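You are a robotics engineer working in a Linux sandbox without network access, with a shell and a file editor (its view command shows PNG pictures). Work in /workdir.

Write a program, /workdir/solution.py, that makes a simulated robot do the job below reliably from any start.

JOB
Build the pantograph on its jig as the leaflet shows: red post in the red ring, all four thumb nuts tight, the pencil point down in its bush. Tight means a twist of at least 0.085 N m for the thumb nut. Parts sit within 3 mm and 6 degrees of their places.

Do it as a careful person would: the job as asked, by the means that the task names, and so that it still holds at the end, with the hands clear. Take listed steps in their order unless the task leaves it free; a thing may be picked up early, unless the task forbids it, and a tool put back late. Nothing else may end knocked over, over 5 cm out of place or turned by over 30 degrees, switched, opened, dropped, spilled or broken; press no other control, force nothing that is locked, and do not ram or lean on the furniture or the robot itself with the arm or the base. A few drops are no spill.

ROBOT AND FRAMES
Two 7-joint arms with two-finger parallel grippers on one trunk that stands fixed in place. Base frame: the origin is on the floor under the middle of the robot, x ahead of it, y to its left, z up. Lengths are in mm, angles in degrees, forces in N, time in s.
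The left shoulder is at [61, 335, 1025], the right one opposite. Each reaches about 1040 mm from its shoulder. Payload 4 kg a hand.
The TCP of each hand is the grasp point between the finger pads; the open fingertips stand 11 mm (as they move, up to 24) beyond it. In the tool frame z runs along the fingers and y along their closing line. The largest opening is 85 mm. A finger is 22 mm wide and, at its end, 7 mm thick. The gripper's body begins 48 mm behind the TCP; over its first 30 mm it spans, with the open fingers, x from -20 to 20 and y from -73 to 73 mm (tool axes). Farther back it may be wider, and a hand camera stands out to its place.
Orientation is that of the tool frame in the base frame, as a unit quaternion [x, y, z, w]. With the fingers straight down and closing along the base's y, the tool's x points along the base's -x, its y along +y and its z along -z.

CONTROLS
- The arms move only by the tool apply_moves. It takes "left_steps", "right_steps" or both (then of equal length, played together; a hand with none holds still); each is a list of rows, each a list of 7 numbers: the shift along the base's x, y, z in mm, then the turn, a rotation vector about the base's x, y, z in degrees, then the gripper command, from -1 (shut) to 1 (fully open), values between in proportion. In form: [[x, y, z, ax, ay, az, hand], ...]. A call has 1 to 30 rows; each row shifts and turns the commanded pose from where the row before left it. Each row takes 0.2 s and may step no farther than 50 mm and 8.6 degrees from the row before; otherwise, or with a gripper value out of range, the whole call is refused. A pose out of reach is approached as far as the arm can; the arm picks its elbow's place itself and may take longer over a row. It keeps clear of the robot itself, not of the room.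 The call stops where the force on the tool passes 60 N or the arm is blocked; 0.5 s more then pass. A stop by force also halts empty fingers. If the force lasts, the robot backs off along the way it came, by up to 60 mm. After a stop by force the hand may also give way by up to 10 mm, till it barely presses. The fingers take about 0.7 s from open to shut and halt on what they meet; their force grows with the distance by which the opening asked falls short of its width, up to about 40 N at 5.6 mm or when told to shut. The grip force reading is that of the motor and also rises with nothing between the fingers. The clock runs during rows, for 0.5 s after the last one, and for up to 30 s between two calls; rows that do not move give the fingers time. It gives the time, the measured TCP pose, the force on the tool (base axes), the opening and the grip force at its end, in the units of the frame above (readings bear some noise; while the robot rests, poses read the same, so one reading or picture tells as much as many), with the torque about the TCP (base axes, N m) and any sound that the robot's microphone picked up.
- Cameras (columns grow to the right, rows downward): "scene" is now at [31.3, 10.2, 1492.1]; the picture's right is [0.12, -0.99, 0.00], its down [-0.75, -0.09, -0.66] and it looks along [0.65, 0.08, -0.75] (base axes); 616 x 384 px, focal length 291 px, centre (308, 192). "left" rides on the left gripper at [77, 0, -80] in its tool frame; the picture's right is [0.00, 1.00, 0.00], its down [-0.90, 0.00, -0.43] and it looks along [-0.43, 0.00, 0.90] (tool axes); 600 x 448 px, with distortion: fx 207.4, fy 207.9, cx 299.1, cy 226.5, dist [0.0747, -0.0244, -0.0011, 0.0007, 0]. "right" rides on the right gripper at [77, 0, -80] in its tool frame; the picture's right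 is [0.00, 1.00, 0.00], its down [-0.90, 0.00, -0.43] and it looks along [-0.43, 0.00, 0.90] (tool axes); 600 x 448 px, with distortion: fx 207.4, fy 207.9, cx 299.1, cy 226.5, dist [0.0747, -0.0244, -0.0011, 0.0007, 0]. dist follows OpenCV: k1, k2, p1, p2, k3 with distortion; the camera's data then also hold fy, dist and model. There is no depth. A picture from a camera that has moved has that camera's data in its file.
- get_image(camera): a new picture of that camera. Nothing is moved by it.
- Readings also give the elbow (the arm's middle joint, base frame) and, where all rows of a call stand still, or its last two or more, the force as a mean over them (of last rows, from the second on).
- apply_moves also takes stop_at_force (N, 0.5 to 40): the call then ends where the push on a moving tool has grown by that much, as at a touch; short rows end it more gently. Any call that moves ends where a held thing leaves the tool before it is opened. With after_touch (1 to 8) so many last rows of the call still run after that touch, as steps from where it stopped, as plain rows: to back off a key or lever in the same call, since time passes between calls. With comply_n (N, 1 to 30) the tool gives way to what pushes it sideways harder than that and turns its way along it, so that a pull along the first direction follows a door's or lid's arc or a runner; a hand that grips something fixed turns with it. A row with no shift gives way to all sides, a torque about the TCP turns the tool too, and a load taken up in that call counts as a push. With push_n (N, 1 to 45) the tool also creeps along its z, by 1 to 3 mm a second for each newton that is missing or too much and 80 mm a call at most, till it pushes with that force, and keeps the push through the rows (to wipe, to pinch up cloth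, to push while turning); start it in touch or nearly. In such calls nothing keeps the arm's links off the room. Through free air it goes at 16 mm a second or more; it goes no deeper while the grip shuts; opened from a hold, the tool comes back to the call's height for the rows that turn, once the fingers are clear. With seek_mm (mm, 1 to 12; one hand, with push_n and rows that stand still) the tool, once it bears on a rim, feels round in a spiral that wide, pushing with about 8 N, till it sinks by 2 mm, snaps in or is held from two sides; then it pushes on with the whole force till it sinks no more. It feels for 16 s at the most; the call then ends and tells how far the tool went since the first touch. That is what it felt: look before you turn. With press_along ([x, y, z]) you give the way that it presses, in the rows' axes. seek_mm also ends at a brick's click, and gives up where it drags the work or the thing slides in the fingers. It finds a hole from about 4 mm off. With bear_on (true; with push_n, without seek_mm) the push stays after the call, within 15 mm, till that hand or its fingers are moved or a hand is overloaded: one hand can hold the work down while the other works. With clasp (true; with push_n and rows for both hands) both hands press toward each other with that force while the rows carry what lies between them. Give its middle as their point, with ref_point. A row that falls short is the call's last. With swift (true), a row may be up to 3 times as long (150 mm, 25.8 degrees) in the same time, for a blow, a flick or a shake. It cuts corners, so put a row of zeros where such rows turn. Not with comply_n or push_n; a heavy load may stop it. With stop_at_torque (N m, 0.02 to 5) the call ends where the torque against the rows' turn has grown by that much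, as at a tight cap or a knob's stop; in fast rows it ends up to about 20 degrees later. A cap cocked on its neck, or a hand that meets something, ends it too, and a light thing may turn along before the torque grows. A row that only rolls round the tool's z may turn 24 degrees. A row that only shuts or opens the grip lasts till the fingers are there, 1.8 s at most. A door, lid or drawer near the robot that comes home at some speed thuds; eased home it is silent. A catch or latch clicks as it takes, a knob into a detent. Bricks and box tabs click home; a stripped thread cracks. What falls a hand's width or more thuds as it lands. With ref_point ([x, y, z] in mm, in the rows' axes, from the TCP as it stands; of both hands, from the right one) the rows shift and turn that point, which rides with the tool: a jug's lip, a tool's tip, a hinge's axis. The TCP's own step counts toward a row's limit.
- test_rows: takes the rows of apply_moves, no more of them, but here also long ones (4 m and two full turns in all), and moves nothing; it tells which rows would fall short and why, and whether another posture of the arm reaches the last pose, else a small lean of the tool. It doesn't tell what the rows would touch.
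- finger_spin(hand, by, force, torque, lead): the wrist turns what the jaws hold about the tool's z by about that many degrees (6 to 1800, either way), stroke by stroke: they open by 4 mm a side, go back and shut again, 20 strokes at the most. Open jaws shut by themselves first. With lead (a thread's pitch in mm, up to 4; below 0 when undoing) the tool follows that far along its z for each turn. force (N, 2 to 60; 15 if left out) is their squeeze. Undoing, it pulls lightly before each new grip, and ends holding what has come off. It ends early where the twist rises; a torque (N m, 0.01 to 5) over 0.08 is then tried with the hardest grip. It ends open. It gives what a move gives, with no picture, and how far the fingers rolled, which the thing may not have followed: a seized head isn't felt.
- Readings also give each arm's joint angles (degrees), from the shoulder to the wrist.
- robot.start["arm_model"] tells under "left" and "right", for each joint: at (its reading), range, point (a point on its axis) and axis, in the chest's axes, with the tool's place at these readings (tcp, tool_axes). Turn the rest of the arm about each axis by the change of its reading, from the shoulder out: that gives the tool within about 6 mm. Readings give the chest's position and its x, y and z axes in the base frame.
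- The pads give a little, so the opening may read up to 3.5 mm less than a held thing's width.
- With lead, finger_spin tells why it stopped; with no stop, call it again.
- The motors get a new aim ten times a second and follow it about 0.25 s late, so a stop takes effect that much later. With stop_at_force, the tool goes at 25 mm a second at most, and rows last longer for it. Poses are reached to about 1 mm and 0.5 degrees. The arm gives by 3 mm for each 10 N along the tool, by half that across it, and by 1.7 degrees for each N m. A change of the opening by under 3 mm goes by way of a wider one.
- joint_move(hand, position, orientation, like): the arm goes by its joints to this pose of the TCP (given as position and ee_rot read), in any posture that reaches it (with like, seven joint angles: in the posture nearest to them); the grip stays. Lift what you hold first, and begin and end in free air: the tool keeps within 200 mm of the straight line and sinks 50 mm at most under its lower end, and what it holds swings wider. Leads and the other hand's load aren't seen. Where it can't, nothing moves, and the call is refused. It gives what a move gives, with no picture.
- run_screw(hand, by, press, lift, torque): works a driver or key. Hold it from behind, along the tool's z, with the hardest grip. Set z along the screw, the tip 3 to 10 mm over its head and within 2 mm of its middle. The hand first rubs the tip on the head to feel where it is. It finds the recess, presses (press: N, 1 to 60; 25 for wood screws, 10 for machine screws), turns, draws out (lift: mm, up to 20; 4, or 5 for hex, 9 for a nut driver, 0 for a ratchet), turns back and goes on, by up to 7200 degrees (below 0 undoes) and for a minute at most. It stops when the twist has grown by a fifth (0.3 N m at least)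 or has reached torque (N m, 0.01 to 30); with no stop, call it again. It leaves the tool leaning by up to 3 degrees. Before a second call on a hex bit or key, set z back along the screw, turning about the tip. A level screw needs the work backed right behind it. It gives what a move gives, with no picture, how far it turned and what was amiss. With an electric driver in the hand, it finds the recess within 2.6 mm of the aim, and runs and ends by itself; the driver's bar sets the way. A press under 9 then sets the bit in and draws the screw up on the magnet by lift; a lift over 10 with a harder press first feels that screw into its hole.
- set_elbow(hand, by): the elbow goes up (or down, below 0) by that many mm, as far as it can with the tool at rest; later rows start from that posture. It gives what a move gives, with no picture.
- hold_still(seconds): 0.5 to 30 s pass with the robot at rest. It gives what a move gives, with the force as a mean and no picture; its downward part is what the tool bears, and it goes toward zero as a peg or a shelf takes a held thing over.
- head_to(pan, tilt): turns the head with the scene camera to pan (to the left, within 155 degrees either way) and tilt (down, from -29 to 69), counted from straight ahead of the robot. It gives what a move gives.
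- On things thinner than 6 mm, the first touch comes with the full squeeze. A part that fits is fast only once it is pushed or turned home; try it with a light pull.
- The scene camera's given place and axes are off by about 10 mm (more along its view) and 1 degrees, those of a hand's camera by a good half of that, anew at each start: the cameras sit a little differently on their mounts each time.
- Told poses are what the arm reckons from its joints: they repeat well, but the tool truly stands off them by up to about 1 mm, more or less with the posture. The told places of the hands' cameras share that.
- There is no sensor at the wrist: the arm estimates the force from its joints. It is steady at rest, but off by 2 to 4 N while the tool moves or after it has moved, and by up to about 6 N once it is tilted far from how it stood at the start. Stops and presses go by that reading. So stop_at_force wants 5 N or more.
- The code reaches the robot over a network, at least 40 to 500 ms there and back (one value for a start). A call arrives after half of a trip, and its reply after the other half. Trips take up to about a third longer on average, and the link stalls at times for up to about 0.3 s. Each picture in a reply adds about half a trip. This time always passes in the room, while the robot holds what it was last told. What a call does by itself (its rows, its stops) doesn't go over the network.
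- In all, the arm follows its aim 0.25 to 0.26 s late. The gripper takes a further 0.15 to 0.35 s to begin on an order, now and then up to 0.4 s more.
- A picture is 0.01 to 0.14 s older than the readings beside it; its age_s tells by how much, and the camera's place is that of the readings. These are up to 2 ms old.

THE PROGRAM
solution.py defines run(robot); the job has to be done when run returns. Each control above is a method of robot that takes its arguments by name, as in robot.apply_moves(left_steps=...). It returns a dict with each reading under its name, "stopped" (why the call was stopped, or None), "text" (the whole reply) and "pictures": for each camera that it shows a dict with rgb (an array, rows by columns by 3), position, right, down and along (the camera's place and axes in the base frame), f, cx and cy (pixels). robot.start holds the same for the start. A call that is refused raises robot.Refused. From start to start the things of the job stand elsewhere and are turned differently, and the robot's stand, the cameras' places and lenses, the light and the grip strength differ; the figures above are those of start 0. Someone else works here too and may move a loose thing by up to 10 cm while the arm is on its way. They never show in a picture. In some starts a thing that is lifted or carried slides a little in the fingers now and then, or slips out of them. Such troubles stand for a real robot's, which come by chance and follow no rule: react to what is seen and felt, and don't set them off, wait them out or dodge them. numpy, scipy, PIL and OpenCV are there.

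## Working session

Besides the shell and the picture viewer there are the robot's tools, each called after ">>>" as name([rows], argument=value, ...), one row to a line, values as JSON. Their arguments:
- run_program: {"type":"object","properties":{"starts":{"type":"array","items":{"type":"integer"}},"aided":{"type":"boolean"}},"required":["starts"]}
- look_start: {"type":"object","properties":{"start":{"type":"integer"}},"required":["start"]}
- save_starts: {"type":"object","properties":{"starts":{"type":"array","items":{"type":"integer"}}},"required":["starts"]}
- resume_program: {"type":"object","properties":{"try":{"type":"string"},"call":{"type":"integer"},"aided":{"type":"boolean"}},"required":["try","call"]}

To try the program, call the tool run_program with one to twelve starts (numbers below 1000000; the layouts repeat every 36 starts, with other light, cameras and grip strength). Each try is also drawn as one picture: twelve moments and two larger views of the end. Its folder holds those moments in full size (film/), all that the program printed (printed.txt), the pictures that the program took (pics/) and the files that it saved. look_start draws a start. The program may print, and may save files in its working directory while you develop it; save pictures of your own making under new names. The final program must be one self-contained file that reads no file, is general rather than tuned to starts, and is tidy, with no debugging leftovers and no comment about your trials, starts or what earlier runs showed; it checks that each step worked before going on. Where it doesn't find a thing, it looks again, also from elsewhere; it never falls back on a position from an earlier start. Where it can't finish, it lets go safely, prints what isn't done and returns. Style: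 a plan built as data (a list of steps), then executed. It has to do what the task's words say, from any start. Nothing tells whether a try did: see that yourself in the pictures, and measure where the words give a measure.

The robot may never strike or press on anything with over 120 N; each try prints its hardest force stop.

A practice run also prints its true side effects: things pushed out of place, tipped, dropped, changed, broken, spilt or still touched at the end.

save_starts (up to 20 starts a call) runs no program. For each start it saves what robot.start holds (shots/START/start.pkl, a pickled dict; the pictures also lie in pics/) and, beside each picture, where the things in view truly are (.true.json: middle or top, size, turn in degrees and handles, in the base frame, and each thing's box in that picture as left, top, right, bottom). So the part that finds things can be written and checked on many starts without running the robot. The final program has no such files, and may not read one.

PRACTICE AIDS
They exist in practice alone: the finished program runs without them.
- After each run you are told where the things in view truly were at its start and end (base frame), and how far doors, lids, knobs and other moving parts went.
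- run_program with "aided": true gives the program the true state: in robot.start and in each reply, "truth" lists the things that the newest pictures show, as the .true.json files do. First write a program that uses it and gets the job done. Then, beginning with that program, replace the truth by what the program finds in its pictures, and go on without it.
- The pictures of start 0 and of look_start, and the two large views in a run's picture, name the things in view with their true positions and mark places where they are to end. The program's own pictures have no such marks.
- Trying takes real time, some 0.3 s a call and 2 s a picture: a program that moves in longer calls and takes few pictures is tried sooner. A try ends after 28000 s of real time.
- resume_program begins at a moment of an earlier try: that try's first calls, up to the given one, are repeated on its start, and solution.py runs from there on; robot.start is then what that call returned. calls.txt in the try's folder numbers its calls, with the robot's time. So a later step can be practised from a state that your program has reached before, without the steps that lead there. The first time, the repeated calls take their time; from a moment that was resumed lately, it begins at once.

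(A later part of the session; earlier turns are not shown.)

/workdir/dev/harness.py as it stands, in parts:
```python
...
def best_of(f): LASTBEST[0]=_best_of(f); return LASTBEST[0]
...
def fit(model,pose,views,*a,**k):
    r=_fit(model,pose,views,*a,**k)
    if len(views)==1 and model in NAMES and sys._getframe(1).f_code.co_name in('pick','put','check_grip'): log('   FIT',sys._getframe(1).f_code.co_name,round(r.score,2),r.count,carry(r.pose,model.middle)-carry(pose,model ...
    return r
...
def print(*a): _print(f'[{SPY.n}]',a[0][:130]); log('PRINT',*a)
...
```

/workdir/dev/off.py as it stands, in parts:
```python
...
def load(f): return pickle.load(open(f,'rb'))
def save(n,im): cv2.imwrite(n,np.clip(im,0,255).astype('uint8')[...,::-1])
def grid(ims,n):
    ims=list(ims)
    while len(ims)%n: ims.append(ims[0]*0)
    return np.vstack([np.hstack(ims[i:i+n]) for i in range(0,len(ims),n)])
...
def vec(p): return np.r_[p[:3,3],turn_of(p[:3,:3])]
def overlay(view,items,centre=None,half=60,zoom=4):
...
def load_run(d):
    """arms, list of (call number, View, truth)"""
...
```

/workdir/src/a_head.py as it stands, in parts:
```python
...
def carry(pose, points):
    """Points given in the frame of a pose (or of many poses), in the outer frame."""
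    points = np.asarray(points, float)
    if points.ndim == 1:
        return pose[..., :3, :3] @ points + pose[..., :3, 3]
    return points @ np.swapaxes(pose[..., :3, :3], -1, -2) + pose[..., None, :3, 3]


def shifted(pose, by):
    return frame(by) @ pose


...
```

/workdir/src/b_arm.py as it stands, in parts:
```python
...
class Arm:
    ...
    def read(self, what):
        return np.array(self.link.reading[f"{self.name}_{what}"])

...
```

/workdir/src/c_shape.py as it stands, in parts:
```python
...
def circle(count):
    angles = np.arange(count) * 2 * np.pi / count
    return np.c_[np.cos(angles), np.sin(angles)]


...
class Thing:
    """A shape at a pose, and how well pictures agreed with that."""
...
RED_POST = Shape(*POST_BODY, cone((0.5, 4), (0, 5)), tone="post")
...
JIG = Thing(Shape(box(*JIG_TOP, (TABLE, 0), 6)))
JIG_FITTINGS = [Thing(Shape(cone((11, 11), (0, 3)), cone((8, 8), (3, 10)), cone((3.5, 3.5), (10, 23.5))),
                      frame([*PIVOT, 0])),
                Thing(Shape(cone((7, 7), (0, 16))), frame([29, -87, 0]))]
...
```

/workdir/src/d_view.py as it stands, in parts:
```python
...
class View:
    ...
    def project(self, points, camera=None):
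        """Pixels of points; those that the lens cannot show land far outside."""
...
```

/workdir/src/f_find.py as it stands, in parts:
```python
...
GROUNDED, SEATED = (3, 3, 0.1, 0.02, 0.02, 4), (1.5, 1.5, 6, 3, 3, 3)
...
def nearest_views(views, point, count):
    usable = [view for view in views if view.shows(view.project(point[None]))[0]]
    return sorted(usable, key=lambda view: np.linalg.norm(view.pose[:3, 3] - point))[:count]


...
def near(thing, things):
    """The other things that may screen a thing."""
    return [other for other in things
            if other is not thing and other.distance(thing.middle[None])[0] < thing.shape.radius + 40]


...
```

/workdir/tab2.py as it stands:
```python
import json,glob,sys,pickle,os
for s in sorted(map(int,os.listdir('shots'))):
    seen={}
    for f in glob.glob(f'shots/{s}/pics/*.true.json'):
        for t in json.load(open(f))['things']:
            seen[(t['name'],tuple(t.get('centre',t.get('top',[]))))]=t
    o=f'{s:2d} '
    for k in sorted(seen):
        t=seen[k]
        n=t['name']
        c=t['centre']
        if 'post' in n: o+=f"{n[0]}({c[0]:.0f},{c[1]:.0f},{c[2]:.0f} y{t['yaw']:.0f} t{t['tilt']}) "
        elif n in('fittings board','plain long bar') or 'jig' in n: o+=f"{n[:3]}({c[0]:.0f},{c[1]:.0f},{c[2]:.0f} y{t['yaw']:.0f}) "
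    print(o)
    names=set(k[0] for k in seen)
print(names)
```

```bash
cd /workdir; grep -v '^  #' runs/016_start0/log.txt | cut -c1-190
```

```text
   felt True [14.99 45.05 24.3 ]
CAL left [599.65  70.71 752.9 ] 0.14702040027910063 [-5.02  1.95  1.9  -0.66 -0.11 -0.74] [0.95 1.01 1.04]
   felt True [ 15.04 -45.03  24.13]
CAL right [599.55  71.84 752.8 ] -0.09615277277167497 [-3.92 -0.2   2.86  0.16 -0.1   0.37] [0.97 1.01 1.03]
STEP 0 set the red post in the red ring
SURVEY
  SEEN BOARD 0.70 [  85.9 -229.1   -8. ] tilt 0
  SEEN LONG_BAR 0.95 [ 97.1 298.2  -0.4] tilt 0
  SEEN BUSH_BAR 0.95 [ 99.7 344.8   6.6] tilt 0
  SEEN SHORT_BAR 0.94 [107.5 206.7  -0.5] tilt 0
  SEEN SHORT_BAR 0.94 [102.3 252.4  -0.5] tilt 0
  SEEN REST 0.44 [ 99.  278.4 -10.3] tilt 0
  SEEN NUT 0.81 [ 135.7 -203.3    8.1] tilt 0
  SEEN NUT 0.80 [  85.7 -204.     8.1] tilt 0
  SEEN NUT 0.80 [  35.8 -205.2    8.1] tilt 0
  SEEN NUT 0.77 [ -14.7 -206.1    8.1] tilt 0
  SEEN PENCIL 0.82 [ 184.6 -228.8   30.2] tilt 3
  SEEN RED_POST 0.62 [  17.7 -338.4  -11. ] tilt 90
  SEEN BLACK_POST 0.61 [ 214.4 -267.5    4.8] tilt 0
  SEEN BLACK_POST 0.59 [  18.6 -142.2    4.8] tilt 0
  SEEN BLACK_POST 0.53 [  97.9 -354.9    4.7] tilt 0
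PICK RED_POST 0.62 [  17.7 -338.4  -11. ] tilt 90 right cost 7.1 w14.0 final False tool [  15.26 -324.89   10.22] -> [ 16.61 -47.19  28.2 ] lean 0>0
   FIT pick 0.66 64.0 [ 0.27 -0.1  -0.  ] [ 0.   -0.   -0.26]
   felt False [  15.55 -324.96   10.22]
PUT RED_POST 0.62 [  18.  -338.5  -11. ] tilt 90 right cost 7.1 w14.0 final False tool [  15.59 -324.98   10.22] -> [ 16.61 -47.19  28.2 ] lean 0>0
   felt False [ 16.61 -47.22  27.73]
PICK RED_POST 0.62 [  4.7 -54.1   7. ] tilt 90 left cost 3.9 w14.0 final True tool [ -6.22 -60.38  26.67] -> [ 0.   19.67 26.36] lean 45>45
   FIT pick 0.72 44.0 [-1.04 -0.59 -0.  ] [ 0.   -0.    0.73]
   felt False [ -7.18 -61.14  26.68]
PUT RED_POST 0.62 [  3.7 -54.7   7. ] tilt 90 left cost 3.9 w14.0 final True tool [ -7.18 -61.1   26.66] -> [ 0.   19.67 26.36] lean 45>45
   felt False [ 0.03 19.68 25.88]
OFFSET RED_POST 6.51 fit 0.68 [0.06 0.23 6.38 0.23 0.78 0.13]
PRINT Trying to set the red post in the red ring: the red post does not sit in its place.
OFFSET RED_POST 2.29 fit 0.73 [-0.06 -0.47  1.32 -2.82  0.37 -1.57]
STEP 1 set a black post in the far pocket
SURVEY
CLOSER BLACK_POST 0.63 [ 214.4 -267.1    5.5] tilt 9
  SEEN BOARD 0.72 [  86.  -229.2   -8. ] tilt 0
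  SEEN BUSH_BAR 0.96 [ 99.8 345.    6.2] tilt 0
  SEEN LONG_BAR 0.95 [ 97.2 298.3  -0.8] tilt 0
  SEEN SHORT_BAR 0.91 [107.7 206.8  -1. ] tilt 0
  SEEN SHORT_BAR 0.91 [102.4 252.5  -1. ] tilt 0
  SEEN REST 0.46 [ 99.2 278.7 -10.9] tilt 0
  SEEN NUT 0.83 [ 135.9 -203.     8.1] tilt 0
  SEEN NUT 0.83 [  85.8 -204.1    8.1] tilt 0
  SEEN NUT 0.78 [ -14.5 -206.     8.1] tilt 0
  SEEN NUT 0.78 [  35.7 -205.2    8.1] tilt 0
  SEEN PENCIL 0.82 [ 185.  -229.1   30. ] tilt 3
  SEEN BLACK_POST 0.51 [  18.7 -142.1    4.8] tilt 0
  SEEN BLACK_POST 0.47 [  98.3 -355.     4.7] tilt 0
  SEEN BLACK_POST 0.53 [ 214.8 -267.3    5.4] tilt 2
PICK BLACK_POST 0.51 [  18.7 -142.1    4.8] tilt 0 right cost 1.9 w14.0 final True tool [  23.44 -150.6    23.86] -> [159.87   0.    27.86] lean 30>30
   FIT pick 0.48 20.0 [-0.18  0.46 -0.  ] [-0.    0.    0.66]
   felt False [  23.32 -150.07   23.87]
PUT BLACK_POST 0.51 [  18.5 -141.6    4.8] tilt 0 right cost 1.9 w14.0 final True tool [  23.36 -150.09   23.86] -> [159.87   0.    27.86] lean 30>30
   felt False [159.85   0.04  27.36]
OFFSET BLACK_POST 2.11 fit 0.88 [ 0.37  0.6   1.47  1.09 -2.24 -0.23]
STEP 2 set a black post in the left pocket
PICK BLACK_POST 0.47 [  98.3 -355.     4.7] tilt 0 right cost 1.2 w14.0 final True tool [  91.32 -356.8    23.25] -> [77.56 53.   27.26] lean 15>15
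   FIT pick 0.62 37.0 [ 0.18  0.47 -0.  ] [-0.    0.   -0.49]
   felt False [  91.5  -356.3    23.21]
PUT BLACK_POST 0.47 [  98.5 -354.5    4.7] tilt 0 right cost 1.2 w14.0 final True tool [  91.49 -356.27   23.25] -> [77.56 53.   27.26] lean 15>15
   felt False [77.54 52.99 26.75]
OFFSET BLACK_POST 1.23 fit 0.84 [ 0.82  0.34  0.66  1.33 -1.66  0.3 ]
STEP 3 set a black post in the right pocket
PICK BLACK_POST 0.53 [ 214.8 -267.3    5.4] tilt 2 right cost 7.2 w7.0 final False tool [ 213.91 -267.32   34.28] -> [ 12.08 -49.96  51.64] lean 16>15
   FIT pick 0.49 42.0 [-0.42  0.85 -0.  ] [-0.    0.   -0.03]
   felt False [ 213.46 -266.49   34.32]
PUT BLACK_POST 0.53 [ 214.3 -266.4    5.4] tilt 2 right cost 7.2 w7.0 final False tool [ 213.49 -266.47   34.28] -> [ 12.08 -49.96  51.64] lean 16>15
   felt False [ 12.13 -49.97  51.11]
PICK BLACK_POST 0.53 [ 12.1 -49.9  22.8] tilt 0 left cost 0.4 w14.0 final True tool [ 13.41 -50.67  40.47] -> [ 86.36 -53.    26.47] lean 8>8
   FIT pick 0.71 45.0 [-0.64 -0.1  -0.  ] [0.   0.   0.08]
   felt False [ 12.73 -50.8   40.48]
PUT BLACK_POST 0.53 [ 11.4 -50.   22.7] tilt 0 left cost 0.4 w14.0 final True tool [ 12.77 -50.77  40.46] -> [ 86.36 -53.    26.47] lean 7>8
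   felt False [ 86.37 -52.96  26.  ]
OFFSET BLACK_POST 0.66 fit 0.86 [ 0.18  0.02 -0.59 -0.13  0.01  0.68]
STEP 4 lay the plain long bar on the pivot, the left post and the far post
PICK LONG_BAR 0.95 [ 97.2 298.3  -0.8] tilt 0 left cost 0.0 w20 final True tool [102.2  298.92  18.3 ] -> [89.04 50.35 32.11] lean 0>0
   FIT pick 0.93 104.0 [ 0.24 -0.15  0.02] [-0.    0.    0.04]
   felt False [102.44 298.75  18.27]
PUT LONG_BAR 0.95 [ 97.5 298.2  -0.8] tilt 0 left cost 0.0 w20 final True tool [102.44 298.77  18.32] -> [89.04 50.35 32.11] lean 0>0
   felt False [89.04 50.39 31.65]
OFFSET LONG_BAR 1.24 fit 0.96 [-0.34 -0.44  0.82 -0.76  0.13 -0.21]
STEP 5 lay a short bar on the red post and the right post
PICK SHORT_BAR 0.91 [102.4 252.5  -1. ] tilt 0 left cost 0.1 w20 final True tool [107.32 253.1   18.12] -> [ 46.64 -29.15  32.11] lean 0>0
   FIT pick 0.94 64.0 [ 0.23 -0.08  0.01] [-0.    0.    0.06]
   felt False [107.58 253.06  18.16]
PUT SHORT_BAR 0.91 [102.6 252.4  -1. ] tilt 0 left cost 0.1 w20 final True tool [107.55 253.02  18.13] -> [ 46.64 -29.15  32.11] lean 0>0
   felt False [ 46.6  -29.12  31.58]
OFFSET SHORT_BAR 1.06 fit 0.92 [ 0.38 -0.54  0.48 -0.89 -0.23  0.04]
STEP 6 lay a short bar on the red post and the left post
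PICK SHORT_BAR 0.91 [107.7 206.8  -1. ] tilt 0 left cost 0.2 w20 final True tool [112.68 207.36  18.12] -> [46.64 29.15 38.11] lean 0>0
   FIT pick 0.93 64.0 [0.36 0.24 0.01] [-0.    0.    0.06]
   felt False [113.08 207.64  18.11]
PUT SHORT_BAR 0.91 [108.1 207.   -1. ] tilt 0 left cost 0.2 w20 final True tool [113.04 207.61  18.13] -> [46.64 29.15 38.11] lean 0>0
   felt False [46.67 29.12 37.58]
OFFSET SHORT_BAR 1.49 fit 0.75 [-0.33 -0.95 -0.25  1.22 -0.46  0.05]
STEP 7 lay the long bar with the bush on the far post and the right post
PICK BUSH_BAR 0.96 [ 99.8 345.    6.2] tilt 0 left cost 0.9 w20 final True tool [ 60.09 340.37  21.29] -> [ 50.88 -74.2   41.11] lean 0>0
   FIT pick 0.99 80.0 [-0.44 -0.11  0.  ] [-0.    0.    0.08]
   felt False [ 59.63 340.24  21.33]
PUT BUSH_BAR 0.96 [ 99.4 344.9   6.2] tilt 0 left cost 0.9 w20 final True tool [ 59.66 340.21  21.29] -> [ 50.88 -74.2   41.11] lean 0>0
   felt False [ 50.86 -74.16  40.63]
OFFSET BUSH_BAR 1.12 fit 0.95 [-0.37  0.09  0.29  0.59  0.35  0.12]
STEP 8 screw a thumb nut tight on the ring post
PICK NUT 0.78 [  35.7 -205.2    8.1] tilt 0 right cost 0.0 w21 final True tool [  35.68 -205.16   28.69] -> [ 0.   0.  55.6] lean 0>0
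   FIT pick 0.7 46.0 [-0.67 -0.54  0.  ] [ 0.    0.   -0.19]
   felt False [  34.96 -205.73   28.65]
PUT NUT 0.78 [  35.  -205.7    8.1] tilt 0 right cost 0.0 w21 final True tool [  35.   -205.7    28.69] -> [ 0.   0.  55.6] lean 0>0
   felt False [-0.02 -0.05 51.6 ]
OFFSET NUT 1.47 fit 0.81 [ 1.14 -0.02  0.84  0.28 -0.46 -0.04]
SCREW [ 0.  0. 23.]
   felt False [ 0.04  0.01 56.15]
TWIST 0.25
OFFSET NUT 1.78 fit 0.84 [ 1.07  0.16  1.18 -0.09 -1.52 -0.58]
STEP 9 screw a thumb nut tight on the left post
PICK NUT 0.78 [ -14.5 -206.     8.1] tilt 0 left cost 0.1 w21 final True tool [ -15.83 -203.98   28.52] -> [82.73 54.19 55.42] lean 8>8
   FIT pick 0.77 47.0 [-1.21  1.01  0.  ] [ 0.   0.  -0.2]
   felt False [ -17.01 -203.     28.56]
PUT NUT 0.78 [ -15.7 -205.     8.1] tilt 0 left cost 0.1 w21 final True tool [ -17.03 -202.96   28.52] -> [82.73 54.19 55.42] lean 8>8
   felt False [82.71 54.22 51.38]
OFFSET NUT 1.16 fit 0.76 [ 0.66 -0.48  0.73 -0.14  0.12  0.27]
SCREW [84.8 53.  23. ]
   felt False [84.79 52.95 56.08]
TWIST 0.19
OFFSET NUT 0.99 fit 0.8 [ 0.55 -0.11  0.49 -0.04  0.94  0.22]
STEP 10 screw a thumb nut tight on the right post
PICK NUT 0.83 [  85.8 -204.1    8.1] tilt 0 right cost 0.1 w21 final True tool [  83.8  -205.4    28.53] -> [ 83.11 -54.69  55.42] lean 7>8
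   FIT pick 0.78 47.0 [-0.68 -0.23 -0.  ] [-0.    0.   -0.12]
   felt False [  83.1  -205.64   28.55]
PUT NUT 0.83 [  85.2 -204.4    8.1] tilt 0 right cost 0.1 w21 final True tool [  83.12 -205.63   28.53] -> [ 83.11 -54.69  55.42] lean 7>8
   felt False [ 83.13 -54.69  51.41]
OFFSET NUT 1.05 fit 0.78 [ 0.94  0.34 -0.1   0.22  0.18  0.09]
SCREW [ 84.8 -53.   23. ]
   felt False [ 84.76 -53.    56.1 ]
TWIST 0.23
OFFSET NUT 0.7 fit 0.83 [ 0.32  0.16  0.5   0.03 -0.66  0.04]
STEP 11 screw a thumb nut tight on the far post
PICK NUT 0.83 [ 135.9 -203.     8.1] tilt 0 right cost 0.9 w21 final True tool [ 133.39 -204.49   30.43] -> [167.05  -1.47  57.33] lean 23>23
   FIT pick 0.92 54.0 [-0.49 -0.01 -0.  ] [ 0.    0.   -0.03]
   felt False [ 132.86 -204.49   30.43]
PUT NUT 0.83 [ 135.4 -203.     8.1] tilt 0 right cost 0.9 w21 final True tool [ 132.9  -204.49   30.43] -> [167.05  -1.47  57.33] lean 23>23
   felt False [167.02  -1.51  53.31]
OFFSET NUT 1.75 fit 0.79 [ 1.01  0.11  1.14  1.2  -1.39  0.08]
SCREW [169.6   0.   23. ]
   felt False [166.55  -1.6   58.06]
TWIST 0.23
OFFSET NUT 0.74 fit 0.87 [ 0.22 -0.24  0.63 -0.2  -0.03 -0.38]
STEP 12 set the pencil in the bush, point down
PICK PENCIL 0.82 [ 185.  -229.1   30. ] tilt 3 right cost 0.3 w7.8 final True tool [ 180.74 -232.49   75.85] -> [  -2.45 -108.45   88.53] lean 17>15
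   FIT pick 0.94 68.0 [-0.5  -0.13 -0.  ] [-0.    0.    0.38]
   felt False [ 180.24 -232.68   75.84]
PUT PENCIL 0.82 [ 184.5 -229.2   30. ] tilt 3 right cost 0.3 w7.8 final True tool [ 180.26 -232.65   75.85] -> [  -2.45 -108.45   88.53] lean 17>15
   felt False [  -2.43 -108.46   88.  ]
OFFSET PENCIL 1.02 fit 0.56 [ 0.91  0.47  0.06  0.65 -0.9   0.03]
PRINT The pantograph is built.
```

View /workdir/runs/016_start0/film.png

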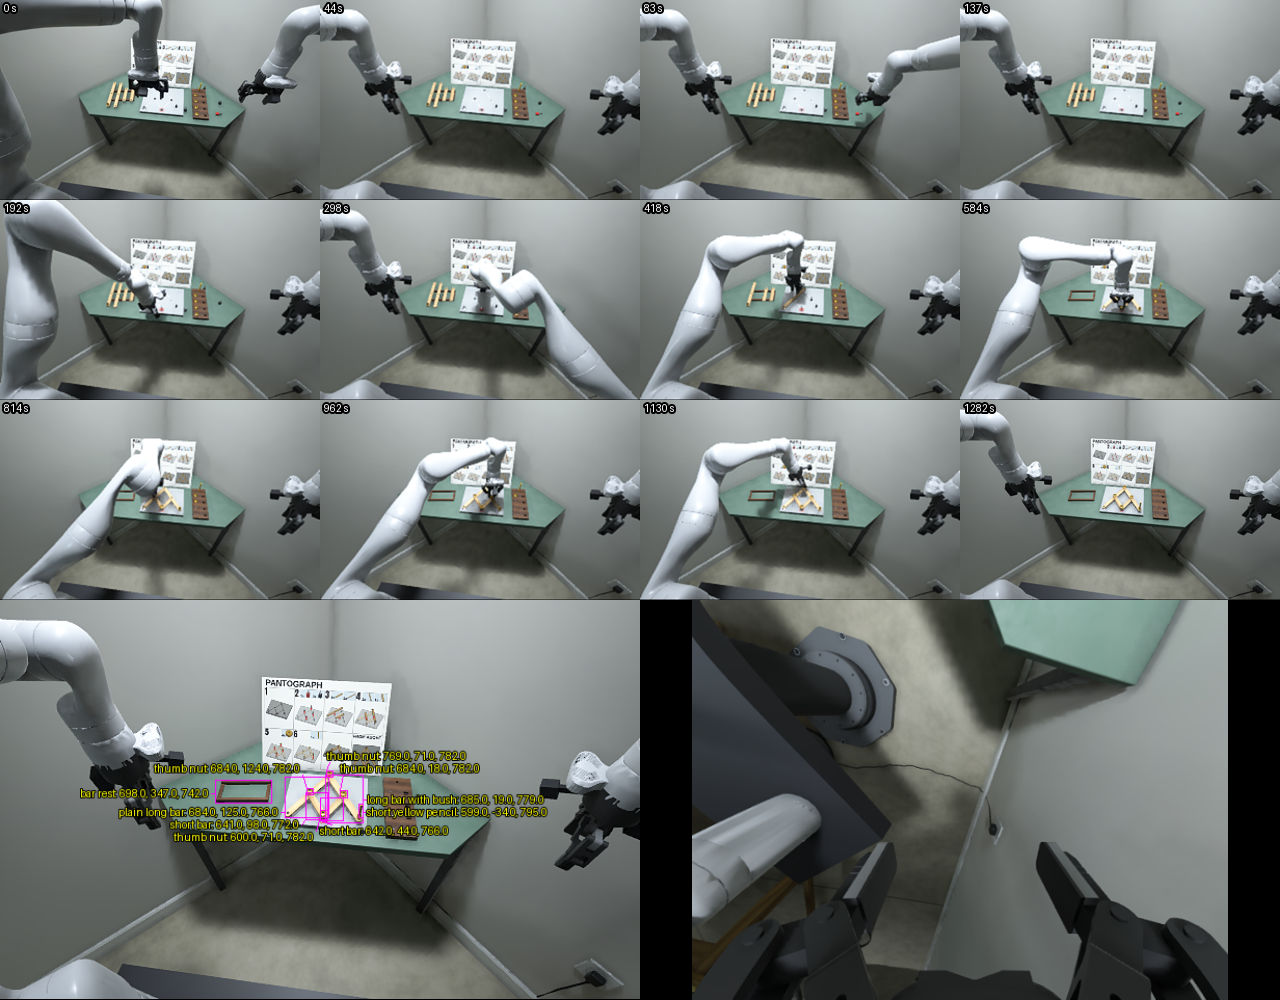

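```bash
cd /workdir; cat > dev/u1.py <<'E'
exec(open('dev/off.py').read())
d=sys.argv[1]; A,V=load_run(d)
lo,hi=int(sys.argv[2]),int(sys.argv[3]); word=sys.argv[4]
for v in V:
    if lo<=v.n<=hi:
        for t in v.truth:
            if word in t['name']: print(v.n,v.arm.name,t['name'],t['centre'],t['yaw'],t['tilt'],t.get('foot_top_z'))
E
python3 dev/u1.py runs/016_start0 70 130 red; grep -n 'PRINT' -B14 -A12 runs/016_start0/log.txt | head -40 | cut -c1-200
```

```text
71 left red tracer post [605.0, 18.0, 760.0] 120.0 90 [753.0, 767.0]
77 left red tracer post [600.0, 71.0, 779.0] -180.0 0 [756.0, 802.0]
83 left red tracer post [599.0, 72.0, 762.0] -180.0 0 [739.0, 784.0]
85 left red tracer post [599.0, 72.0, 762.0] -180.0 0 [739.0, 784.0]
89 left red tracer post [599.0, 72.0, 762.0] -180.0 0 [739.0, 784.0]
91 left red tracer post [599.0, 72.0, 762.0] -180.0 0 [739.0, 784.0]
93 left red tracer post [599.0, 72.0, 762.0] -180.0 0 [739.0, 784.0]
95 left red tracer post [599.0, 72.0, 762.0] -180.0 0 [739.0, 784.0]
97 left red tracer post [599.0, 72.0, 762.0] -180.0 0 [739.0, 784.0]
99 left red tracer post [599.0, 72.0, 762.0] -180.0 0 [739.0, 784.0]
102 right red tracer post [599.0, 72.0, 762.0] -180.0 0 [739.0, 784.0]
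104 right red tracer post [599.0, 72.0, 762.0] -180.0 0 [739.0, 784.0]
106 right red tracer post [599.0, 72.0, 762.0] -180.0 0 [739.0, 784.0]
108 right red tracer post [599.0, 72.0, 762.0] -180.0 0 [739.0, 784.0]
110 right red tracer post [599.0, 72.0, 762.0] -180.0 0 [739.0, 784.0]
112 right red tracer post [599.0, 72.0, 762.0] -180.0 0 [739.0, 784.0]
114 right red tracer post [599.0, 72.0, 762.0] -180.0 0 [739.0, 784.0]
116 right red tracer post [599.0, 72.0, 762.0] -180.0 0 [739.0, 784.0]
118 right red tracer post [599.0, 72.0, 762.0] -180.0 0 [739.0, 784.0]
120 right red tracer post [599.0, 72.0, 762.0] -180.0 0 [739.0, 784.0]
126 right red tracer post [599.0, 72.0, 762.0] -180.0 0 [739.0, 784.0]
104-  #75 apply l t173.0 T332 [592.4, 9.7, 779.5] sw 23.2 -38.5 tw 30.9 F [2.2, -0.7, -1.0] Tz 0.08 w 13.9 39.9 j7 46.9
105-PUT RED_POST 0.62 [  3.7 -54.7   7. ] tilt 90 left cost 3.9 w14.0 final True tool [ -7.18 -61.1   26.66] -> [ 0.   19.67 26.36] lean 45>45
106-  #76 apply l t177.6 T338 [599.6, 90.5, 794.2] sw -45.0 -0.1 tw 90.1 F [0.8, 0.2, -1.3] Tz -0.02 w 13.9 39.6 j7 67.8
107-  #77 pic left
108-  #78 apply l t179.1 T341 [599.6, 90.6, 794.2] sw -45.0 -0.1 tw 90.1 F [0.8, 0.0, -1.4] Tz -0.04 w 13.9 40.0 j7 67.8
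109-  #79 apply l t181.4 T343 [599.0, 91.4, 779.1] sw -45.1 -0.2 tw 90.2 F [1.1, 2.6, -0.2] Tz -0.16 w 13.9 39.8 j7 68.5
110-   felt False [ 0.03 19.68 25.88]
111-  #80 apply l t182.7 T345 [599.0, 91.4, 779.1] sw -45.0 -0.1 tw 90.1 F [1.3, 3.0, -0.2] Tz -0.15 w 26.7 0.1 j7 68.5
112-  #81 apply l t184.8 T347 [598.8, 91.1, 824.0] sw -45.0 -0.1 tw 90.1 F [2.2, 1.9, -2.5] Tz 0.22 w 26.7 0.1 j7 66.8
113-  #82 apply l t188.5 T350 [543.7, 76.4, 805.2] sw -8.7 -18.0 tw -175.5 F [1.1, 0.8, -1.3] Tz -0.05 w 85.1 0.0 j7 -33.3
114-  #83 pic left
115-  #84 apply l t191.7 T354 [560.4, 111.4, 803.8] sw -8.8 -18.1 tw 124.2 F [0.6, 0.4, -0.5] Tz -0.15 w 85.1 0.1 j7 5.1
116-  #85 pic left
117-OFFSET RED_POST 6.51 fit 0.68 [0.06 0.23 6.38 0.23 0.78 0.13]
118:PRINT Trying to set the red post in the red ring: the red post does not sit in its place.
119-  #86 apply l t193.0 T357 [560.3, 111.4, 803.8] sw -8.8 -18.1 tw 124.2 F [0.7, 0.5, 0.0] Tz -0.12 w 85.1 0.1 j7 5.1
120-  #87 apply l t194.8 T359 [560.0, 111.3, 850.2] sw -8.7 -18.2 tw 124.3 F [1.3, 0.4, -1.3] Tz -0.07 w 85.1 0.0 j7 8.2
121-  #88 apply l t197.6 T361 [540.6, 84.1, 853.7] sw -8.6 -18.1 tw -175.3 F [-0.1, 0.2, -1.0] Tz -0.16 w 85.1 0.1 j7 -37.3
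122-  #89 pic left
123-  #90 apply l t200.7 T365 [552.1, 108.3, 853.7] sw -8.6 -18.2 tw 124.2 F [1.3, 0.5, -0.9] Tz 0.06 w 85.1 0.0 j7 7.9
124-  #91 pic left
125-OFFSET RED_POST 2.29 fit 0.73 [-0.06 -0.47  1.32 -2.82  0.37 -1.57]
126-STEP 1 set a black post in the far pocket
127-SURVEY
128-  #92 apply l t203.0 T369 [630.3, 147.7, 887.3] sw -4.7 -14.2 tw 146.0 F [1.6, 1.2, -1.0] Tz -0.13 w 85.1 0.0 j7 3.4
129-  #93 pic left
130-  #94 apply l t205.6 T372 [522.7, 201.0, 892.0] sw -2.6 -9.8 tw 148.1 F [0.7, 0.4, -0.1] Tz -0.08 w 85.1 0.0 j7 3.5
--
588-PUT PENCIL 0.82 [ 184.5 -229.2   30. ] tilt 3 right cost 0.3 w7.8 final True tool [ 180.26 -232.65   75.85] -> [  -2.45 -108.45   88.53] lean 17>15
589-  #436 apply r t1262.2 T2326 [596.6, -37.1, 883.8] sw 10.7 -10.6 tw -135.2 F [0.5, -0.1, 1.0] Tz -0.10 w 7.6 39.9 j7 36.7
590-  #437 pic right
591-  #438 apply r t1263.7 T2330 [596.6, -37.1, 883.8] sw 10.7 -10.6 tw -135.2 F [0.4, -0.2, 1.0] Tz -0.10 w 7.6 39.7 j7 36.7
592-  #439 apply r t1268.8 T2344 [597.0, -36.7, 841.8] sw 10.7 -10.6 tw -135.2 F [-0.6, -0.3, 4.5] Tz -0.13 w 7.6 39.1 j7 38.5
593-   felt False [  -2.43 -108.46   88.  ]
594-  #440 apply r t1270.2 T2348 [597.1, -36.7, 840.8] sw 10.7 -10.6 tw -135.2 F [0.0, 0.1, 2.2] Tz -0.05 w 20.1 0.1 j7 38.6
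595-  #441 apply r t1272.3 T2350 [597.2, -36.9, 886.1] sw 10.7 -10.6 tw -135.2 F [0.7, 0.0, 1.1] Tz -0.05 w 20.1 0.0 j7 36.0
596-  #442 apply r t1274.2 T2352 [559.6, -76.1, 857.4] sw 9.9 -17.7 tw -121.1 F [-0.7, 0.9, 0.7] Tz -0.03 w 84.8 0.0 j7 51.2
597-  #443 pic right
598-  #444 apply r t1277.5 T2357 [543.2, -45.2, 857.5] sw 9.6 -17.8 tw 178.8 F [-0.1, -0.6, 0.8] Tz -0.01 w 84.8 0.0 j7 1.9
599-  #445 pic right
```

```bash
cd /workdir; for s in 4 12 23; do echo == $s; grep -v '^  #' runs/016_start$s/log.txt | grep -v 'SEEN \(NUT\|LONG\|SHORT\|BUSH\|REST\)' | cut -c1-170 | head -42; done
```

```text
== 4
   felt True [14.96 44.97 23.18]
CAL left [527.91  72.05 752.81] 0.047370471570552214 [ 2.57 -0.14  9.24  0.29  0.54  0.38] [0.99 0.99 1.01]
   felt True [ 14.96 -45.01  24.14]
CAL right [527.71  70.96 753.2 ] 0.13808617073159724 [-4.65 -3.07 -7.87 -0.27 -0.18  0.39] [1.04 0.99 0.97]
STEP 0 set the red post in the red ring
SURVEY
  SEEN BOARD 0.68 [  94.5 -206.7   -7.9] tilt 0
  SEEN PENCIL 0.83 [ 193.4 -208.4   30.4] tilt 3
  SEEN BLACK_POST 0.60 [ 136.5 -323.2    4.8] tilt 0
  SEEN BLACK_POST 0.58 [  25.9 -350.     4.7] tilt 0
  SEEN RED_POST 0.54 [ 229.3 -332.   -11. ] tilt 90
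  SEEN BLACK_POST 0.53 [ 174.6 -296.6    4.8] tilt 0
PRINT Trying to set the red post in the red ring: there is no room to grip the red post.
OFFSET RED_POST 3.95 fit 0.87 [ 0.43  0.06 -3.75 -0.23 -1.18 -0.25]
SURVEY
CLOSER BLACK_POST 0.60 [ 136.3 -323.2    5.7] tilt 2
CLOSER BLACK_POST 0.52 [ 173.1 -295.    11.4] tilt 5
  SEEN BOARD 0.65 [  94.5 -206.9   -8. ] tilt 0
  SEEN PENCIL 0.82 [ 193.6 -208.4   30. ] tilt 3
  SEEN BLACK_POST 0.62 [  25.9 -350.4    4.8] tilt 0
  SEEN RED_POST 0.54 [ 229.1 -331.8  -11. ] tilt 90
  SEEN BLACK_POST 0.63 [ 136.5 -323.4    4.8] tilt 0
  SEEN BLACK_POST 0.56 [ 174.7 -296.9    4.7] tilt 0
PRINT Trying to set the red post in the red ring: there is no room to grip the red post.
OFFSET RED_POST 3.99 fit 0.85 [ 0.45 -0.06 -3.73 -0.53 -1.49  0.1 ]
SURVEY
  SEEN BOARD 0.69 [  94.3 -206.7   -7.9] tilt 0
  SEEN PENCIL 0.76 [ 193.2 -208.4   30.4] tilt 3
  SEEN BLACK_POST 0.64 [  25.6 -350.5    4.8] tilt 0
  SEEN BLACK_POST 0.60 [ 174.5 -296.7    4.8] tilt 0
  SEEN BLACK_POST 0.58 [ 136.1 -323.3    4.8] tilt 0
  SEEN RED_POST 0.52 [ 228.8 -331.8  -11. ] tilt 90
PRINT Trying to set the red post in the red ring: there is no room to grip the red post.
OFFSET RED_POST 4.46 fit 0.86 [ 0.65  0.03 -4.23 -0.24 -1.32 -0.65]
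SURVEY
CLOSER BLACK_POST 0.59 [ 136.4 -323.1    6. ] tilt 2
CLOSER BLACK_POST 0.55 [ 174.5 -296.7    5.5] tilt 2
  SEEN BOARD 0.68 [  94.5 -206.9   -8. ] tilt 0
  SEEN PENCIL 0.79 [ 193.3 -208.7   30.8] tilt 3
  SEEN BLACK_POST 0.64 [  25.9 -350.3    4.8] tilt 0
  SEEN RED_POST 0.59 [ 229.1 -332.1  -11. ] tilt 90
  SEEN BLACK_POST 0.60 [ 136.4 -323.4    4.8] tilt 0
== 12
   felt True [15.05 44.96 22.7 ]
CAL left [528.94   0.29 753.62] 0.4648723592671458 [-7.5   5.23 -1.85  0.11  0.18 -0.39] [0.99 1.01 1.  ]
   felt True [ 14.96 -44.97  24.32]
CAL right [529.38   0.25 753.1 ] -0.17892414739395832 [ 0.79  3.37  3.77 -0.71 -0.53 -0.05] [0.96 1.02 1.03]
STEP 0 set the red post in the red ring
SURVEY
CLOSER BLACK_POST 0.42 [-35.1 -81.    4.2] tilt 0
  SEEN BOARD 0.67 [  95.5 -207.1   -8. ] tilt 0
  SEEN PENCIL 0.81 [ 193.8 -208.7   30.2] tilt 3
  SEEN RED_POST 0.57 [ 176.6 -267.6  -11. ] tilt 90
  SEEN BLACK_POST 0.54 [  -1.7 -290.5    4.7] tilt 0
  SEEN BLACK_POST 0.48 [  57.6 -302.9    4.7] tilt 0
PRINT Trying to set the red post in the red ring: there is no room to grip the red post.
OFFSET RED_POST 6.4 fit 0.84 [ 0.28  0.04 -6.22  0.75 -0.71 -0.44]
SURVEY
CLOSER BLACK_POST 0.44 [-34.5 -80.6   3.2] tilt 0
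  SEEN BOARD 0.66 [  95.2 -207.1   -8. ] tilt 0
  SEEN PENCIL 0.84 [ 194.1 -208.8   30.2] tilt 3
  SEEN BLACK_POST 0.56 [  -1.8 -290.2    4.7] tilt 0
  SEEN RED_POST 0.55 [ 176.6 -267.8  -11. ] tilt 90
  SEEN BLACK_POST 0.50 [  57.7 -303.1    4.7] tilt 0
PRINT Trying to set the red post in the red ring: there is no room to grip the red post.
OFFSET RED_POST 7.09 fit 0.87 [ 0.4   0.05 -6.91  0.86 -0.45 -0.31]
SURVEY
  SEEN BOARD 0.66 [  95.4 -207.1   -8. ] tilt 0
  SEEN PENCIL 0.82 [ 194.  -208.7   30.4] tilt 3
  SEEN BLACK_POST 0.58 [  57.7 -303.2    4.8] tilt 0
  SEEN RED_POST 0.56 [ 176.7 -267.4  -11. ] tilt 90
  SEEN BLACK_POST 0.52 [  -1.6 -290.4    4.7] tilt 0
  SEEN BLACK_POST 0.47 [-34.8 -80.2   4.7] tilt 0
PRINT Trying to set the red post in the red ring: there is no room to grip the red post.
OFFSET RED_POST 5.94 fit 0.83 [ 0.37 -0.28 -5.48 -2.41  0.57  0.34]
SURVEY
CLOSER BLACK_POST 0.44 [-35.  -81.6   1.9] tilt 0
  SEEN BOARD 0.68 [  95.2 -207.    -8. ] tilt 0
  SEEN PENCIL 0.80 [ 194.  -209.1   31.2] tilt 3
  SEEN BLACK_POST 0.56 [  -1.8 -290.3    4.7] tilt 0
  SEEN BLACK_POST 0.54 [  57.6 -303.     4.8] tilt 0
  SEEN RED_POST 0.46 [ 176.4 -267.9  -11. ] tilt 90
PICK RED_POST 0.46 [ 176.4 -267.9  -11. ] tilt 90 right cost 13.0 w45.5 final False tool [ 175.24 -272.74    3.95] -> [93.4  -4.8  21.98] lean 0>0
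   FIT pick 0.57 68.0 [ 0.79  0.79 -0.  ] [-0.   -0.   -1.24]
   felt False [ 175.88 -271.97    4.  ]
== 23
   felt True [15.04 45.04 23.66]
CAL left [599.33  70.65 753.  ] 0.23563755385030874 [ 0.44 -0.56 -7.79  0.11 -0.21 -0.29] [1.02 1.01 0.97]
   felt True [ 15.   -45.03  24.32]
CAL right [600.08  71.48 753.19] -0.17321087103613433 [ 1.39  1.69  6.1  -0.44 -0.39  0.51] [1.04 0.99 0.97]
STEP 0 set the red post in the red ring
SURVEY
CLOSER RED_POST 0.41 [ 210.4 -337.2  -13.7] tilt 100
  SEEN BOARD 0.70 [  95.  -233.4   -8. ] tilt 0
  SEEN PENCIL 0.83 [ 188.  -266.    31.1] tilt 3
  SEEN BLACK_POST 0.58 [ -38.3 -158.1    4.8] tilt 0
  SEEN BLACK_POST 0.54 [  32.  -320.4    4.8] tilt 0
  SEEN BLACK_POST 0.53 [ 133.9 -346.2    4.7] tilt 0
  SEEN RED_POST 0.55 [ 209.8 -336.4  -11. ] tilt 90
PRINT Trying to set the red post in the red ring: there is no room to grip the red post.
OFFSET RED_POST 8.33 fit 0.66 [ 0.91  0.28 -7.86  1.84 -1.76 -0.19]
SURVEY
CLOSER BLACK_POST 0.49 [ -37.7 -157.6    5.1] tilt 1
  SEEN BOARD 0.69 [  95.  -233.3   -8. ] tilt 0
  SEEN PENCIL 0.88 [ 188.4 -265.7   30. ] tilt 4
  SEEN RED_POST 0.54 [ 209.1 -335.8  -11. ] tilt 90
  SEEN BLACK_POST 0.53 [ 134.  -345.9    4.7] tilt 0
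  SEEN BLACK_POST 0.52 [  31.8 -320.1    4.7] tilt 0
  SEEN BLACK_POST 0.54 [ -37.8 -157.6    4.8] tilt 0
PRINT Trying to set the red post in the red ring: there is no room to grip the red post.
OFFSET RED_POST 8.01 fit 0.7 [ 0.75  0.22 -7.5   1.84 -1.97 -0.15]
SURVEY
CLOSER RED_POST 0.43 [ 210.9 -337.7  -14.4] tilt 100
PRINT Trying to set the red post in the red ring: the right hand has no clear way.
PRINT Trying to set the red post in the red ring: the right hand has no clear way.
PRINT Trying to set the red post in the red ring: the right hand has no clear way.
PRINT Trying to set the red post in the red ring: the right hand has no clear way.
PRINT Stopped: the right hand has no clear way.
PRINT Not done: set the red post in the red ring; set a black post in the far pocket; set a black post in the left pocket; set a black post in the right pocket; lay the p
```

```bash
cd /workdir; cat > dev/u2.py <<'E'
exec(open('dev/off.py').read())
ims=[]
for d,k in (('runs/016_start4',0),('runs/016_start0',0),('runs/016_start0',2)):
    A,V=load_run(d); r=load(d+'/rec.pkl')
    n,_,o=[x for x in r['notes'] if x[1]=='offset'][k]
    vs=[v for v in V if v.n<=n][-2:]
    S=globals()[o['shape']]
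    part=Thing(S,o['pose'])
    found = best_of(fit(S, shifted(part.pose, Z * lift), vs, SEATED, (5, 4, 3, 2, 1.5), near(part, [JIG, *JIG_FITTINGS])) for lift in (0, 6, 12))
    print(found.score,found.count,vec(found.pose))
    for v in vs: ims+= [overlay(v,[],part.middle,50,3),overlay(v,[(S,found.pose)],part.middle,50,3)]
save('m.png',grid(ims,4))
E
python3 dev/u2.py
```

```text
0.8703345197545105 45.0 [  0.43   0.06 -17.75  -0.23  -1.18  -0.25]
0.6841801034350413 77.0 [ 0.06  0.23 -7.62  0.23  0.78  0.13]
0.8831665556913957 54.0 [169.97   0.6  -12.53   1.09  -2.24  -0.23]
```

View /workdir/m.png

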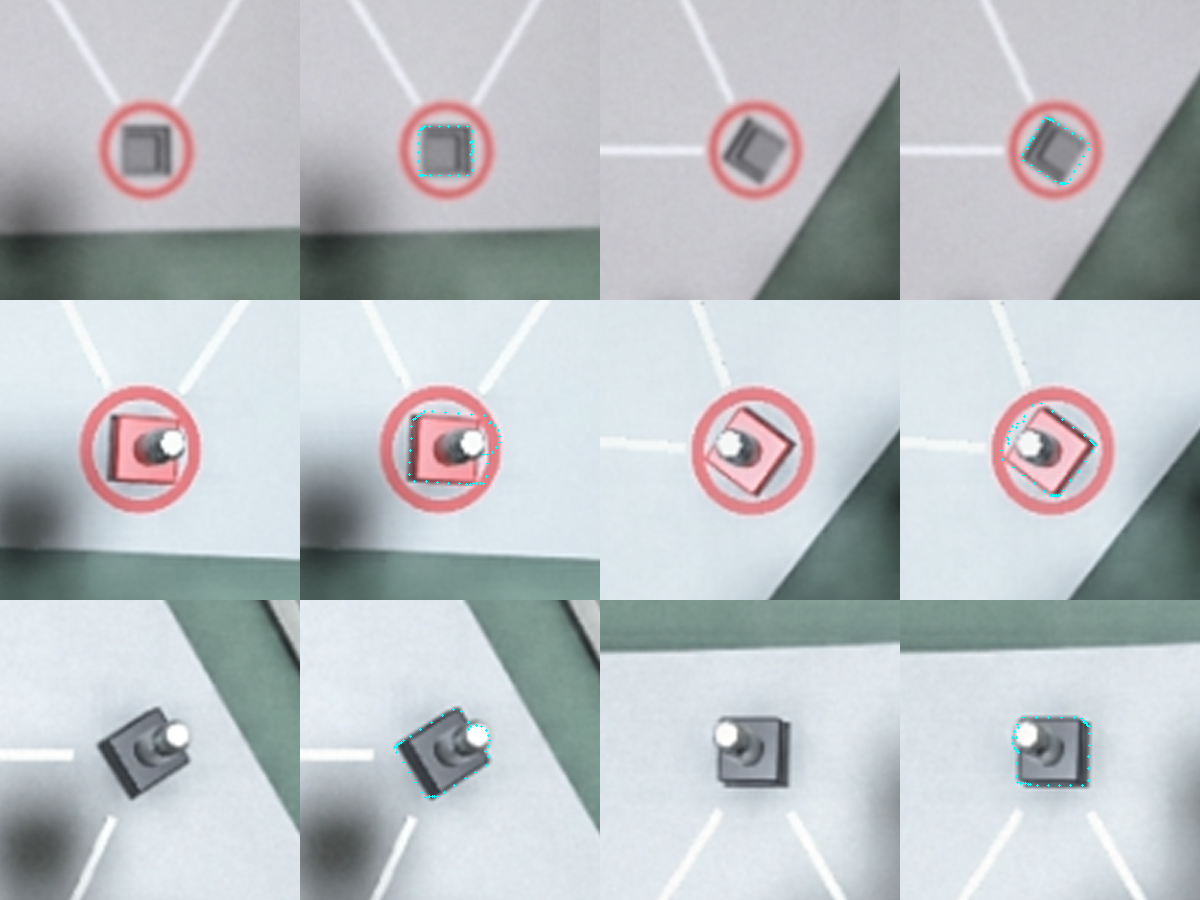

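```bash
cd /workdir; cat > dev/u3.py <<'E'
exec(open('dev/off.py').read())
ims=[]
for s in (4,12,17,23):
    d=f'runs/016_start{s}'
    A,V=load_run(d); r=load(d+'/rec.pkl')
    n,_,o=[x for x in r['notes'] if x[1]=='survey'][0]
    red=[p for S,p,sc in o['things'] if S=='RED_POST'][0]
    c=carry(red,RED_POST.middle); print(s,c,'axis',red[:3,2])
    v=nearest_views([v for v in V if v.n<=n],c,1)[0]
    im=overlay(v,[],None,zoom=1)
    for a in np.arange(100,400,6.):
        for z in (-18,):
            p=v.project(np.array([[a,a-588,z]]))[0]
            if p[0]>0: cv2.circle(im,tuple(p.round().astype(int)),1,(255,0,255),-1)
    ims.append(im)
save('m.png',grid(ims,2))
E
python3 dev/u3.py; python3 tab2.py 2>&1 | cut -c1-200
```

```text
4 [ 229.28 -332.02  -11.  ] axis [ 0.17 -0.98 -0.  ]
12 [ 176.64 -267.64  -11.03] axis [-0.96  0.28  0.  ]
17 [ 233.54 -225.79  -11.02] axis [-0.27  0.96 -0.  ]
23 [ 209.83 -336.39  -11.01] axis [-0.11 -0.99 -0.  ]
 0 b(618,-70,758 y-61 t0) b(697,-283,758 y-75 t0) b(814,-196,758 y-178 t0) fit(685,-158,748 y-89) pla(696,370,752 y-173) r(617,-266,742 y-170 t90) 
 1 b(614,-241,758 y36 t0) b(616,-68,758 y150 t0) b(743,-263,758 y-20 t0) fit(694,-136,748 y-90) pla(704,366,752 y175) r(690,-207,742 y-20 t90) 
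 2 b(571,2,758 y52 t0) b(734,-162,758 y163 t0) b(765,-195,758 y-78 t0) fit(694,-65,748 y-90) pla(697,445,752 y-179) r(545,-199,742 y80 t90) 
 3 b(677,-78,752 y169 t48) b(686,-239,758 y175 t0) b(738,-289,758 y-128 t0) fit(686,-133,748 y-96) pla(696,388,752 y-173) r(613,-292,742 y-171 t90) 
 4 b(555,-279,758 y-3 t0) b(666,-252,758 y-7 t0) b(704,-226,758 y40 t0) fit(624,-136,748 y-90) pla(615,362,752 y-167) r(758,-260,742 y-169 t90) 
 5 b(630,-121,758 y-120 t0) b(702,-175,758 y-58 t0) b(727,-140,758 y-103 t0) fit(624,-65,748 y-90) pla(627,443,752 y160) r(644,-168,742 y23 t90) 
 6 b(621,117,758 y-54 t0) b(685,-353,742 y-86 t90) b(743,-437,758 y-3 t0) fit(694,-277,748 y-90) pla(672,242,752 y-164) r(699,-363,746 y-38 t83) 
 7 b(557,128,758 y-161 t0) b(657,-166,758 y123 t0) b(756,-199,758 y-94 t0) fit(691,-72,748 y-96) pla(698,455,752 y-169) r(557,-146,742 y124 t90) 
 8 b(678,-41,758 y-111 t0) b(747,-177,758 y132 t0) b(775,-196,758 y65 t0) fit(659,-100,748 y-90) pla(654,408,752 y160) r(612,-230,742 y160 t90) 
 9 b(568,-221,758 y25 t0) b(654,-259,758 y-58 t0) b(697,-240,758 y-137 t0) fit(694,-136,748 y-90) pla(685,373,752 y163) r(682,-70,749 y64 t57) 
10 b(569,-275,758 y171 t0) b(656,-361,758 y88 t0) b(682,-322,758 y-158 t0) fit(624,-206,748 y-90) pla(628,317,752 y-174) r(484,45,742 y-23 t90) 
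11 b(571,-67,758 y124 t0) b(600,-216,758 y64 t0) b(679,-290,758 y-152 t0) fit(691,-141,748 y-91) pla(685,370,752 y178) r(736,-236,742 y-164 t90) 
12 b(493,-80,758 y-73 t0) b(527,-290,758 y-176 t0) b(586,-302,758 y-130 t0) fit(624,-206,748 y-90) pla(623,311,752 y-165) r(706,-267,742 y74 t90) 
13 b(551,-11,758 y-131 t0) b(574,-235,758 y-59 t0) b(812,-248,758 y116 t0) fit(688,-137,748 y-95) pla(684,339,752 y-180) r(551,-205,742 y145 t90) 
14 b(559,-60,758 y-68 t0) b(565,-3,758 y-87 t0) b(649,-272,758 y-116 t0) fit(694,-136,748 y-90) pla(679,365,752 y-170) r(703,-213,742 y50 t90) 
15 b(532,-26,758 y-136 t0) b(616,-215,742 y33 t90) b(722,-254,758 y107 t0) fit(659,-100,748 y-90) pla(649,375,752 y-180) r(569,-228,742 y-2 t90) 
16 b(546,-215,758 y-91 t0) b(595,-273,758 y43 t0) b(800,-228,758 y-130 t0) fit(694,-136,748 y-90) pla(667,355,752 y-158) r(760,-228,742 y148 t90) 
17 b(508,248,758 y-4 t0) b(682,-239,758 y111 t0) b(734,-249,758 y121 t0) fit(624,-136,748 y-90) pla(623,362,752 y177) r(764,-155,742 y-64 t90) 
18 b(530,-82,758 y96 t0) b(550,-313,758 y-3 t0) b(618,-299,758 y30 t0) fit(678,-207,748 y-96) pla(649,304,752 y-180) r(686,-280,742 y-41 t90) 
19 b(574,-279,758 y102 t0) b(575,-88,758 y30 t0) b(594,-260,742 y114 t90) pla(681,384,752 y-158) r(552,-226,742 y86 t90) 
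20 b(513,-131,742 y130 t90) b(523,-186,758 y82 t0) b(784,-256,758 y134 t0) fit(659,-171,748 y-90) pla(659,340,752 y-172) r(722,-285,742 y-84 t90) 
21 b(558,-222,758 y150 t0) b(582,-337,758 y19 t0) b(805,-316,758 y-121 t0) fit(695,-206,748 y-90) pla(688,290,752 y-175) r(597,-291,742 y-113 t90) 
22 b(627,-269,758 y-170 t0) b(735,-228,758 y81 t0) b(804,-193,758 y132 t0) fit(690,-132,748 y-93) pla(691,353,752 y-171) r(567,-68,742 y-179 t90) 
23 b(561,-86,758 y35 t0) b(631,-249,758 y147 t0) b(733,-274,758 y-173 t0) fit(694,-162,748 y-108) pla(701,384,752 y-169) r(809,-264,742 y174 t90) 
24 b(592,-176,758 y108 t0) b(666,-389,758 y-162 t0) b(838,-333,758 y-3 t0) fit(730,-242,748 y-90) pla(727,266,752 y172) r(626,-347,742 y-71 t90) 
25 b(550,-103,758 y0 t0) b(621,-323,758 y88 t0) b(762,-226,758 y40 t0) fit(655,-178,748 y-86) pla(663,340,752 y-178) r(744,-272,742 y74 t90) 
26 b(556,-1,758 y129 t0) b(571,-260,758 y128 t0) b(802,-215,758 y-77 t0) fit(683,-129,748 y-96) pla(676,366,752 y-158) r(610,-227,742 y154 t90) 
27 b(728,-180,758 y-127 t0) b(776,-189,758 y-72 t0) b(807,-150,758 y49 t0) fit(683,-62,748 y-92) pla(706,452,752 y167) r(573,-167,742 y-20 t90) 
28 b(536,35,742 y-13 t90) b(631,-294,758 y-41 t0) b(749,-223,758 y-155 t0) pla(684,339,752 y-180) r(558,-239,742 y46 t90) 
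29 b(560,-64,758 y-126 t0) b(795,-207,758 y82 t0) b(821,-240,758 y-19 t0) fit(689,-140,748 y-85) pla(680,379,752 y-161) r(566,-220,742 y16 t90) 
30 b(546,-24,758 y-81 t0) b(617,-355,758 y91 t0) b(684,-319,758 y-21 t0) fit(695,-206,748 y-90) pla(698,292,752 y-171) r(555,-95,742 y48 t90) 
31 b(486,-27,758 y-48 t0) b(492,46,758 y87 t0) b(639,-226,758 y-23 t0) fit(624,-136,748 y-90) pla(631,380,752 y-161) r(546,-235,742 y-7 t90) 
32 b(729,-71,758 y-42 t0) b(734,-291,758 y-62 t0) b(830,-233,758 y-67 t0) fit(694,-136,748 y-90) pla(697,380,752 y-163) r(592,-257,742 y121 t90) 
33 b(559,16,758 y15 t0) b(568,-286,758 y111 t0) b(663,-271,758 y-103 t0) fit(690,-124,748 y-96) pla(687,364,752 y172) r(595,-187,742 y-53 t90) 
34 b(488,184,758 y-145 t0) b(494,6,758 y-3 t0) b(571,-228,758 y-123 t0) fit(624,-136,748 y-90) pla(624,364,752 y-172) r(705,-283,742 y-70 t90) 
35 b(489,-40,758 y-130 t0) b(568,-262,758 y13 t0) b(705,-245,758 y90 t0) fit(624,-136,748 y-90) pla(624,388,752 y-165) r(610,-249,742 y153 t90) 
36 b(618,-70,758 y-61 t0) b(697,-283,758 y-75 t0) b(814,-196,758 y-178 t0) fit(685,-158,748 y-89) pla(696,370,752 y-173) r(617,-266,742 y-170 t90) 
39 b(677,-78,752 y169 t48) b(686,-239,758 y175 t0) b(738,-289,758 y-128 t0) fit(686,-133,748 y-96) pla(696,388,752 y-173) r(613,-292,742 y-171 t90) 
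42 b(621,117,758 y-54 t0) b(686,-352,742 y-86 t90) b(743,-437,758 y-3 t0) fit(695,-277,748 y-90) pla(672,243,752 y-163) r(699,-362,746 y-38 t83) 
72 b(618,-70,758 y-61 t0) b(697,-283,758 y-75 t0) b(814,-196,758 y-178 t0) fit(685,-158,748 y-89) pla(696,370,752 y-173) r(617,-266,742 y-170 t90) 
{'thumb nut', 'plain long bar', 'short yellow pencil', 'fittings board', 'red tracer post', 'short bar', 'long bar with bush', 'black post'}
```

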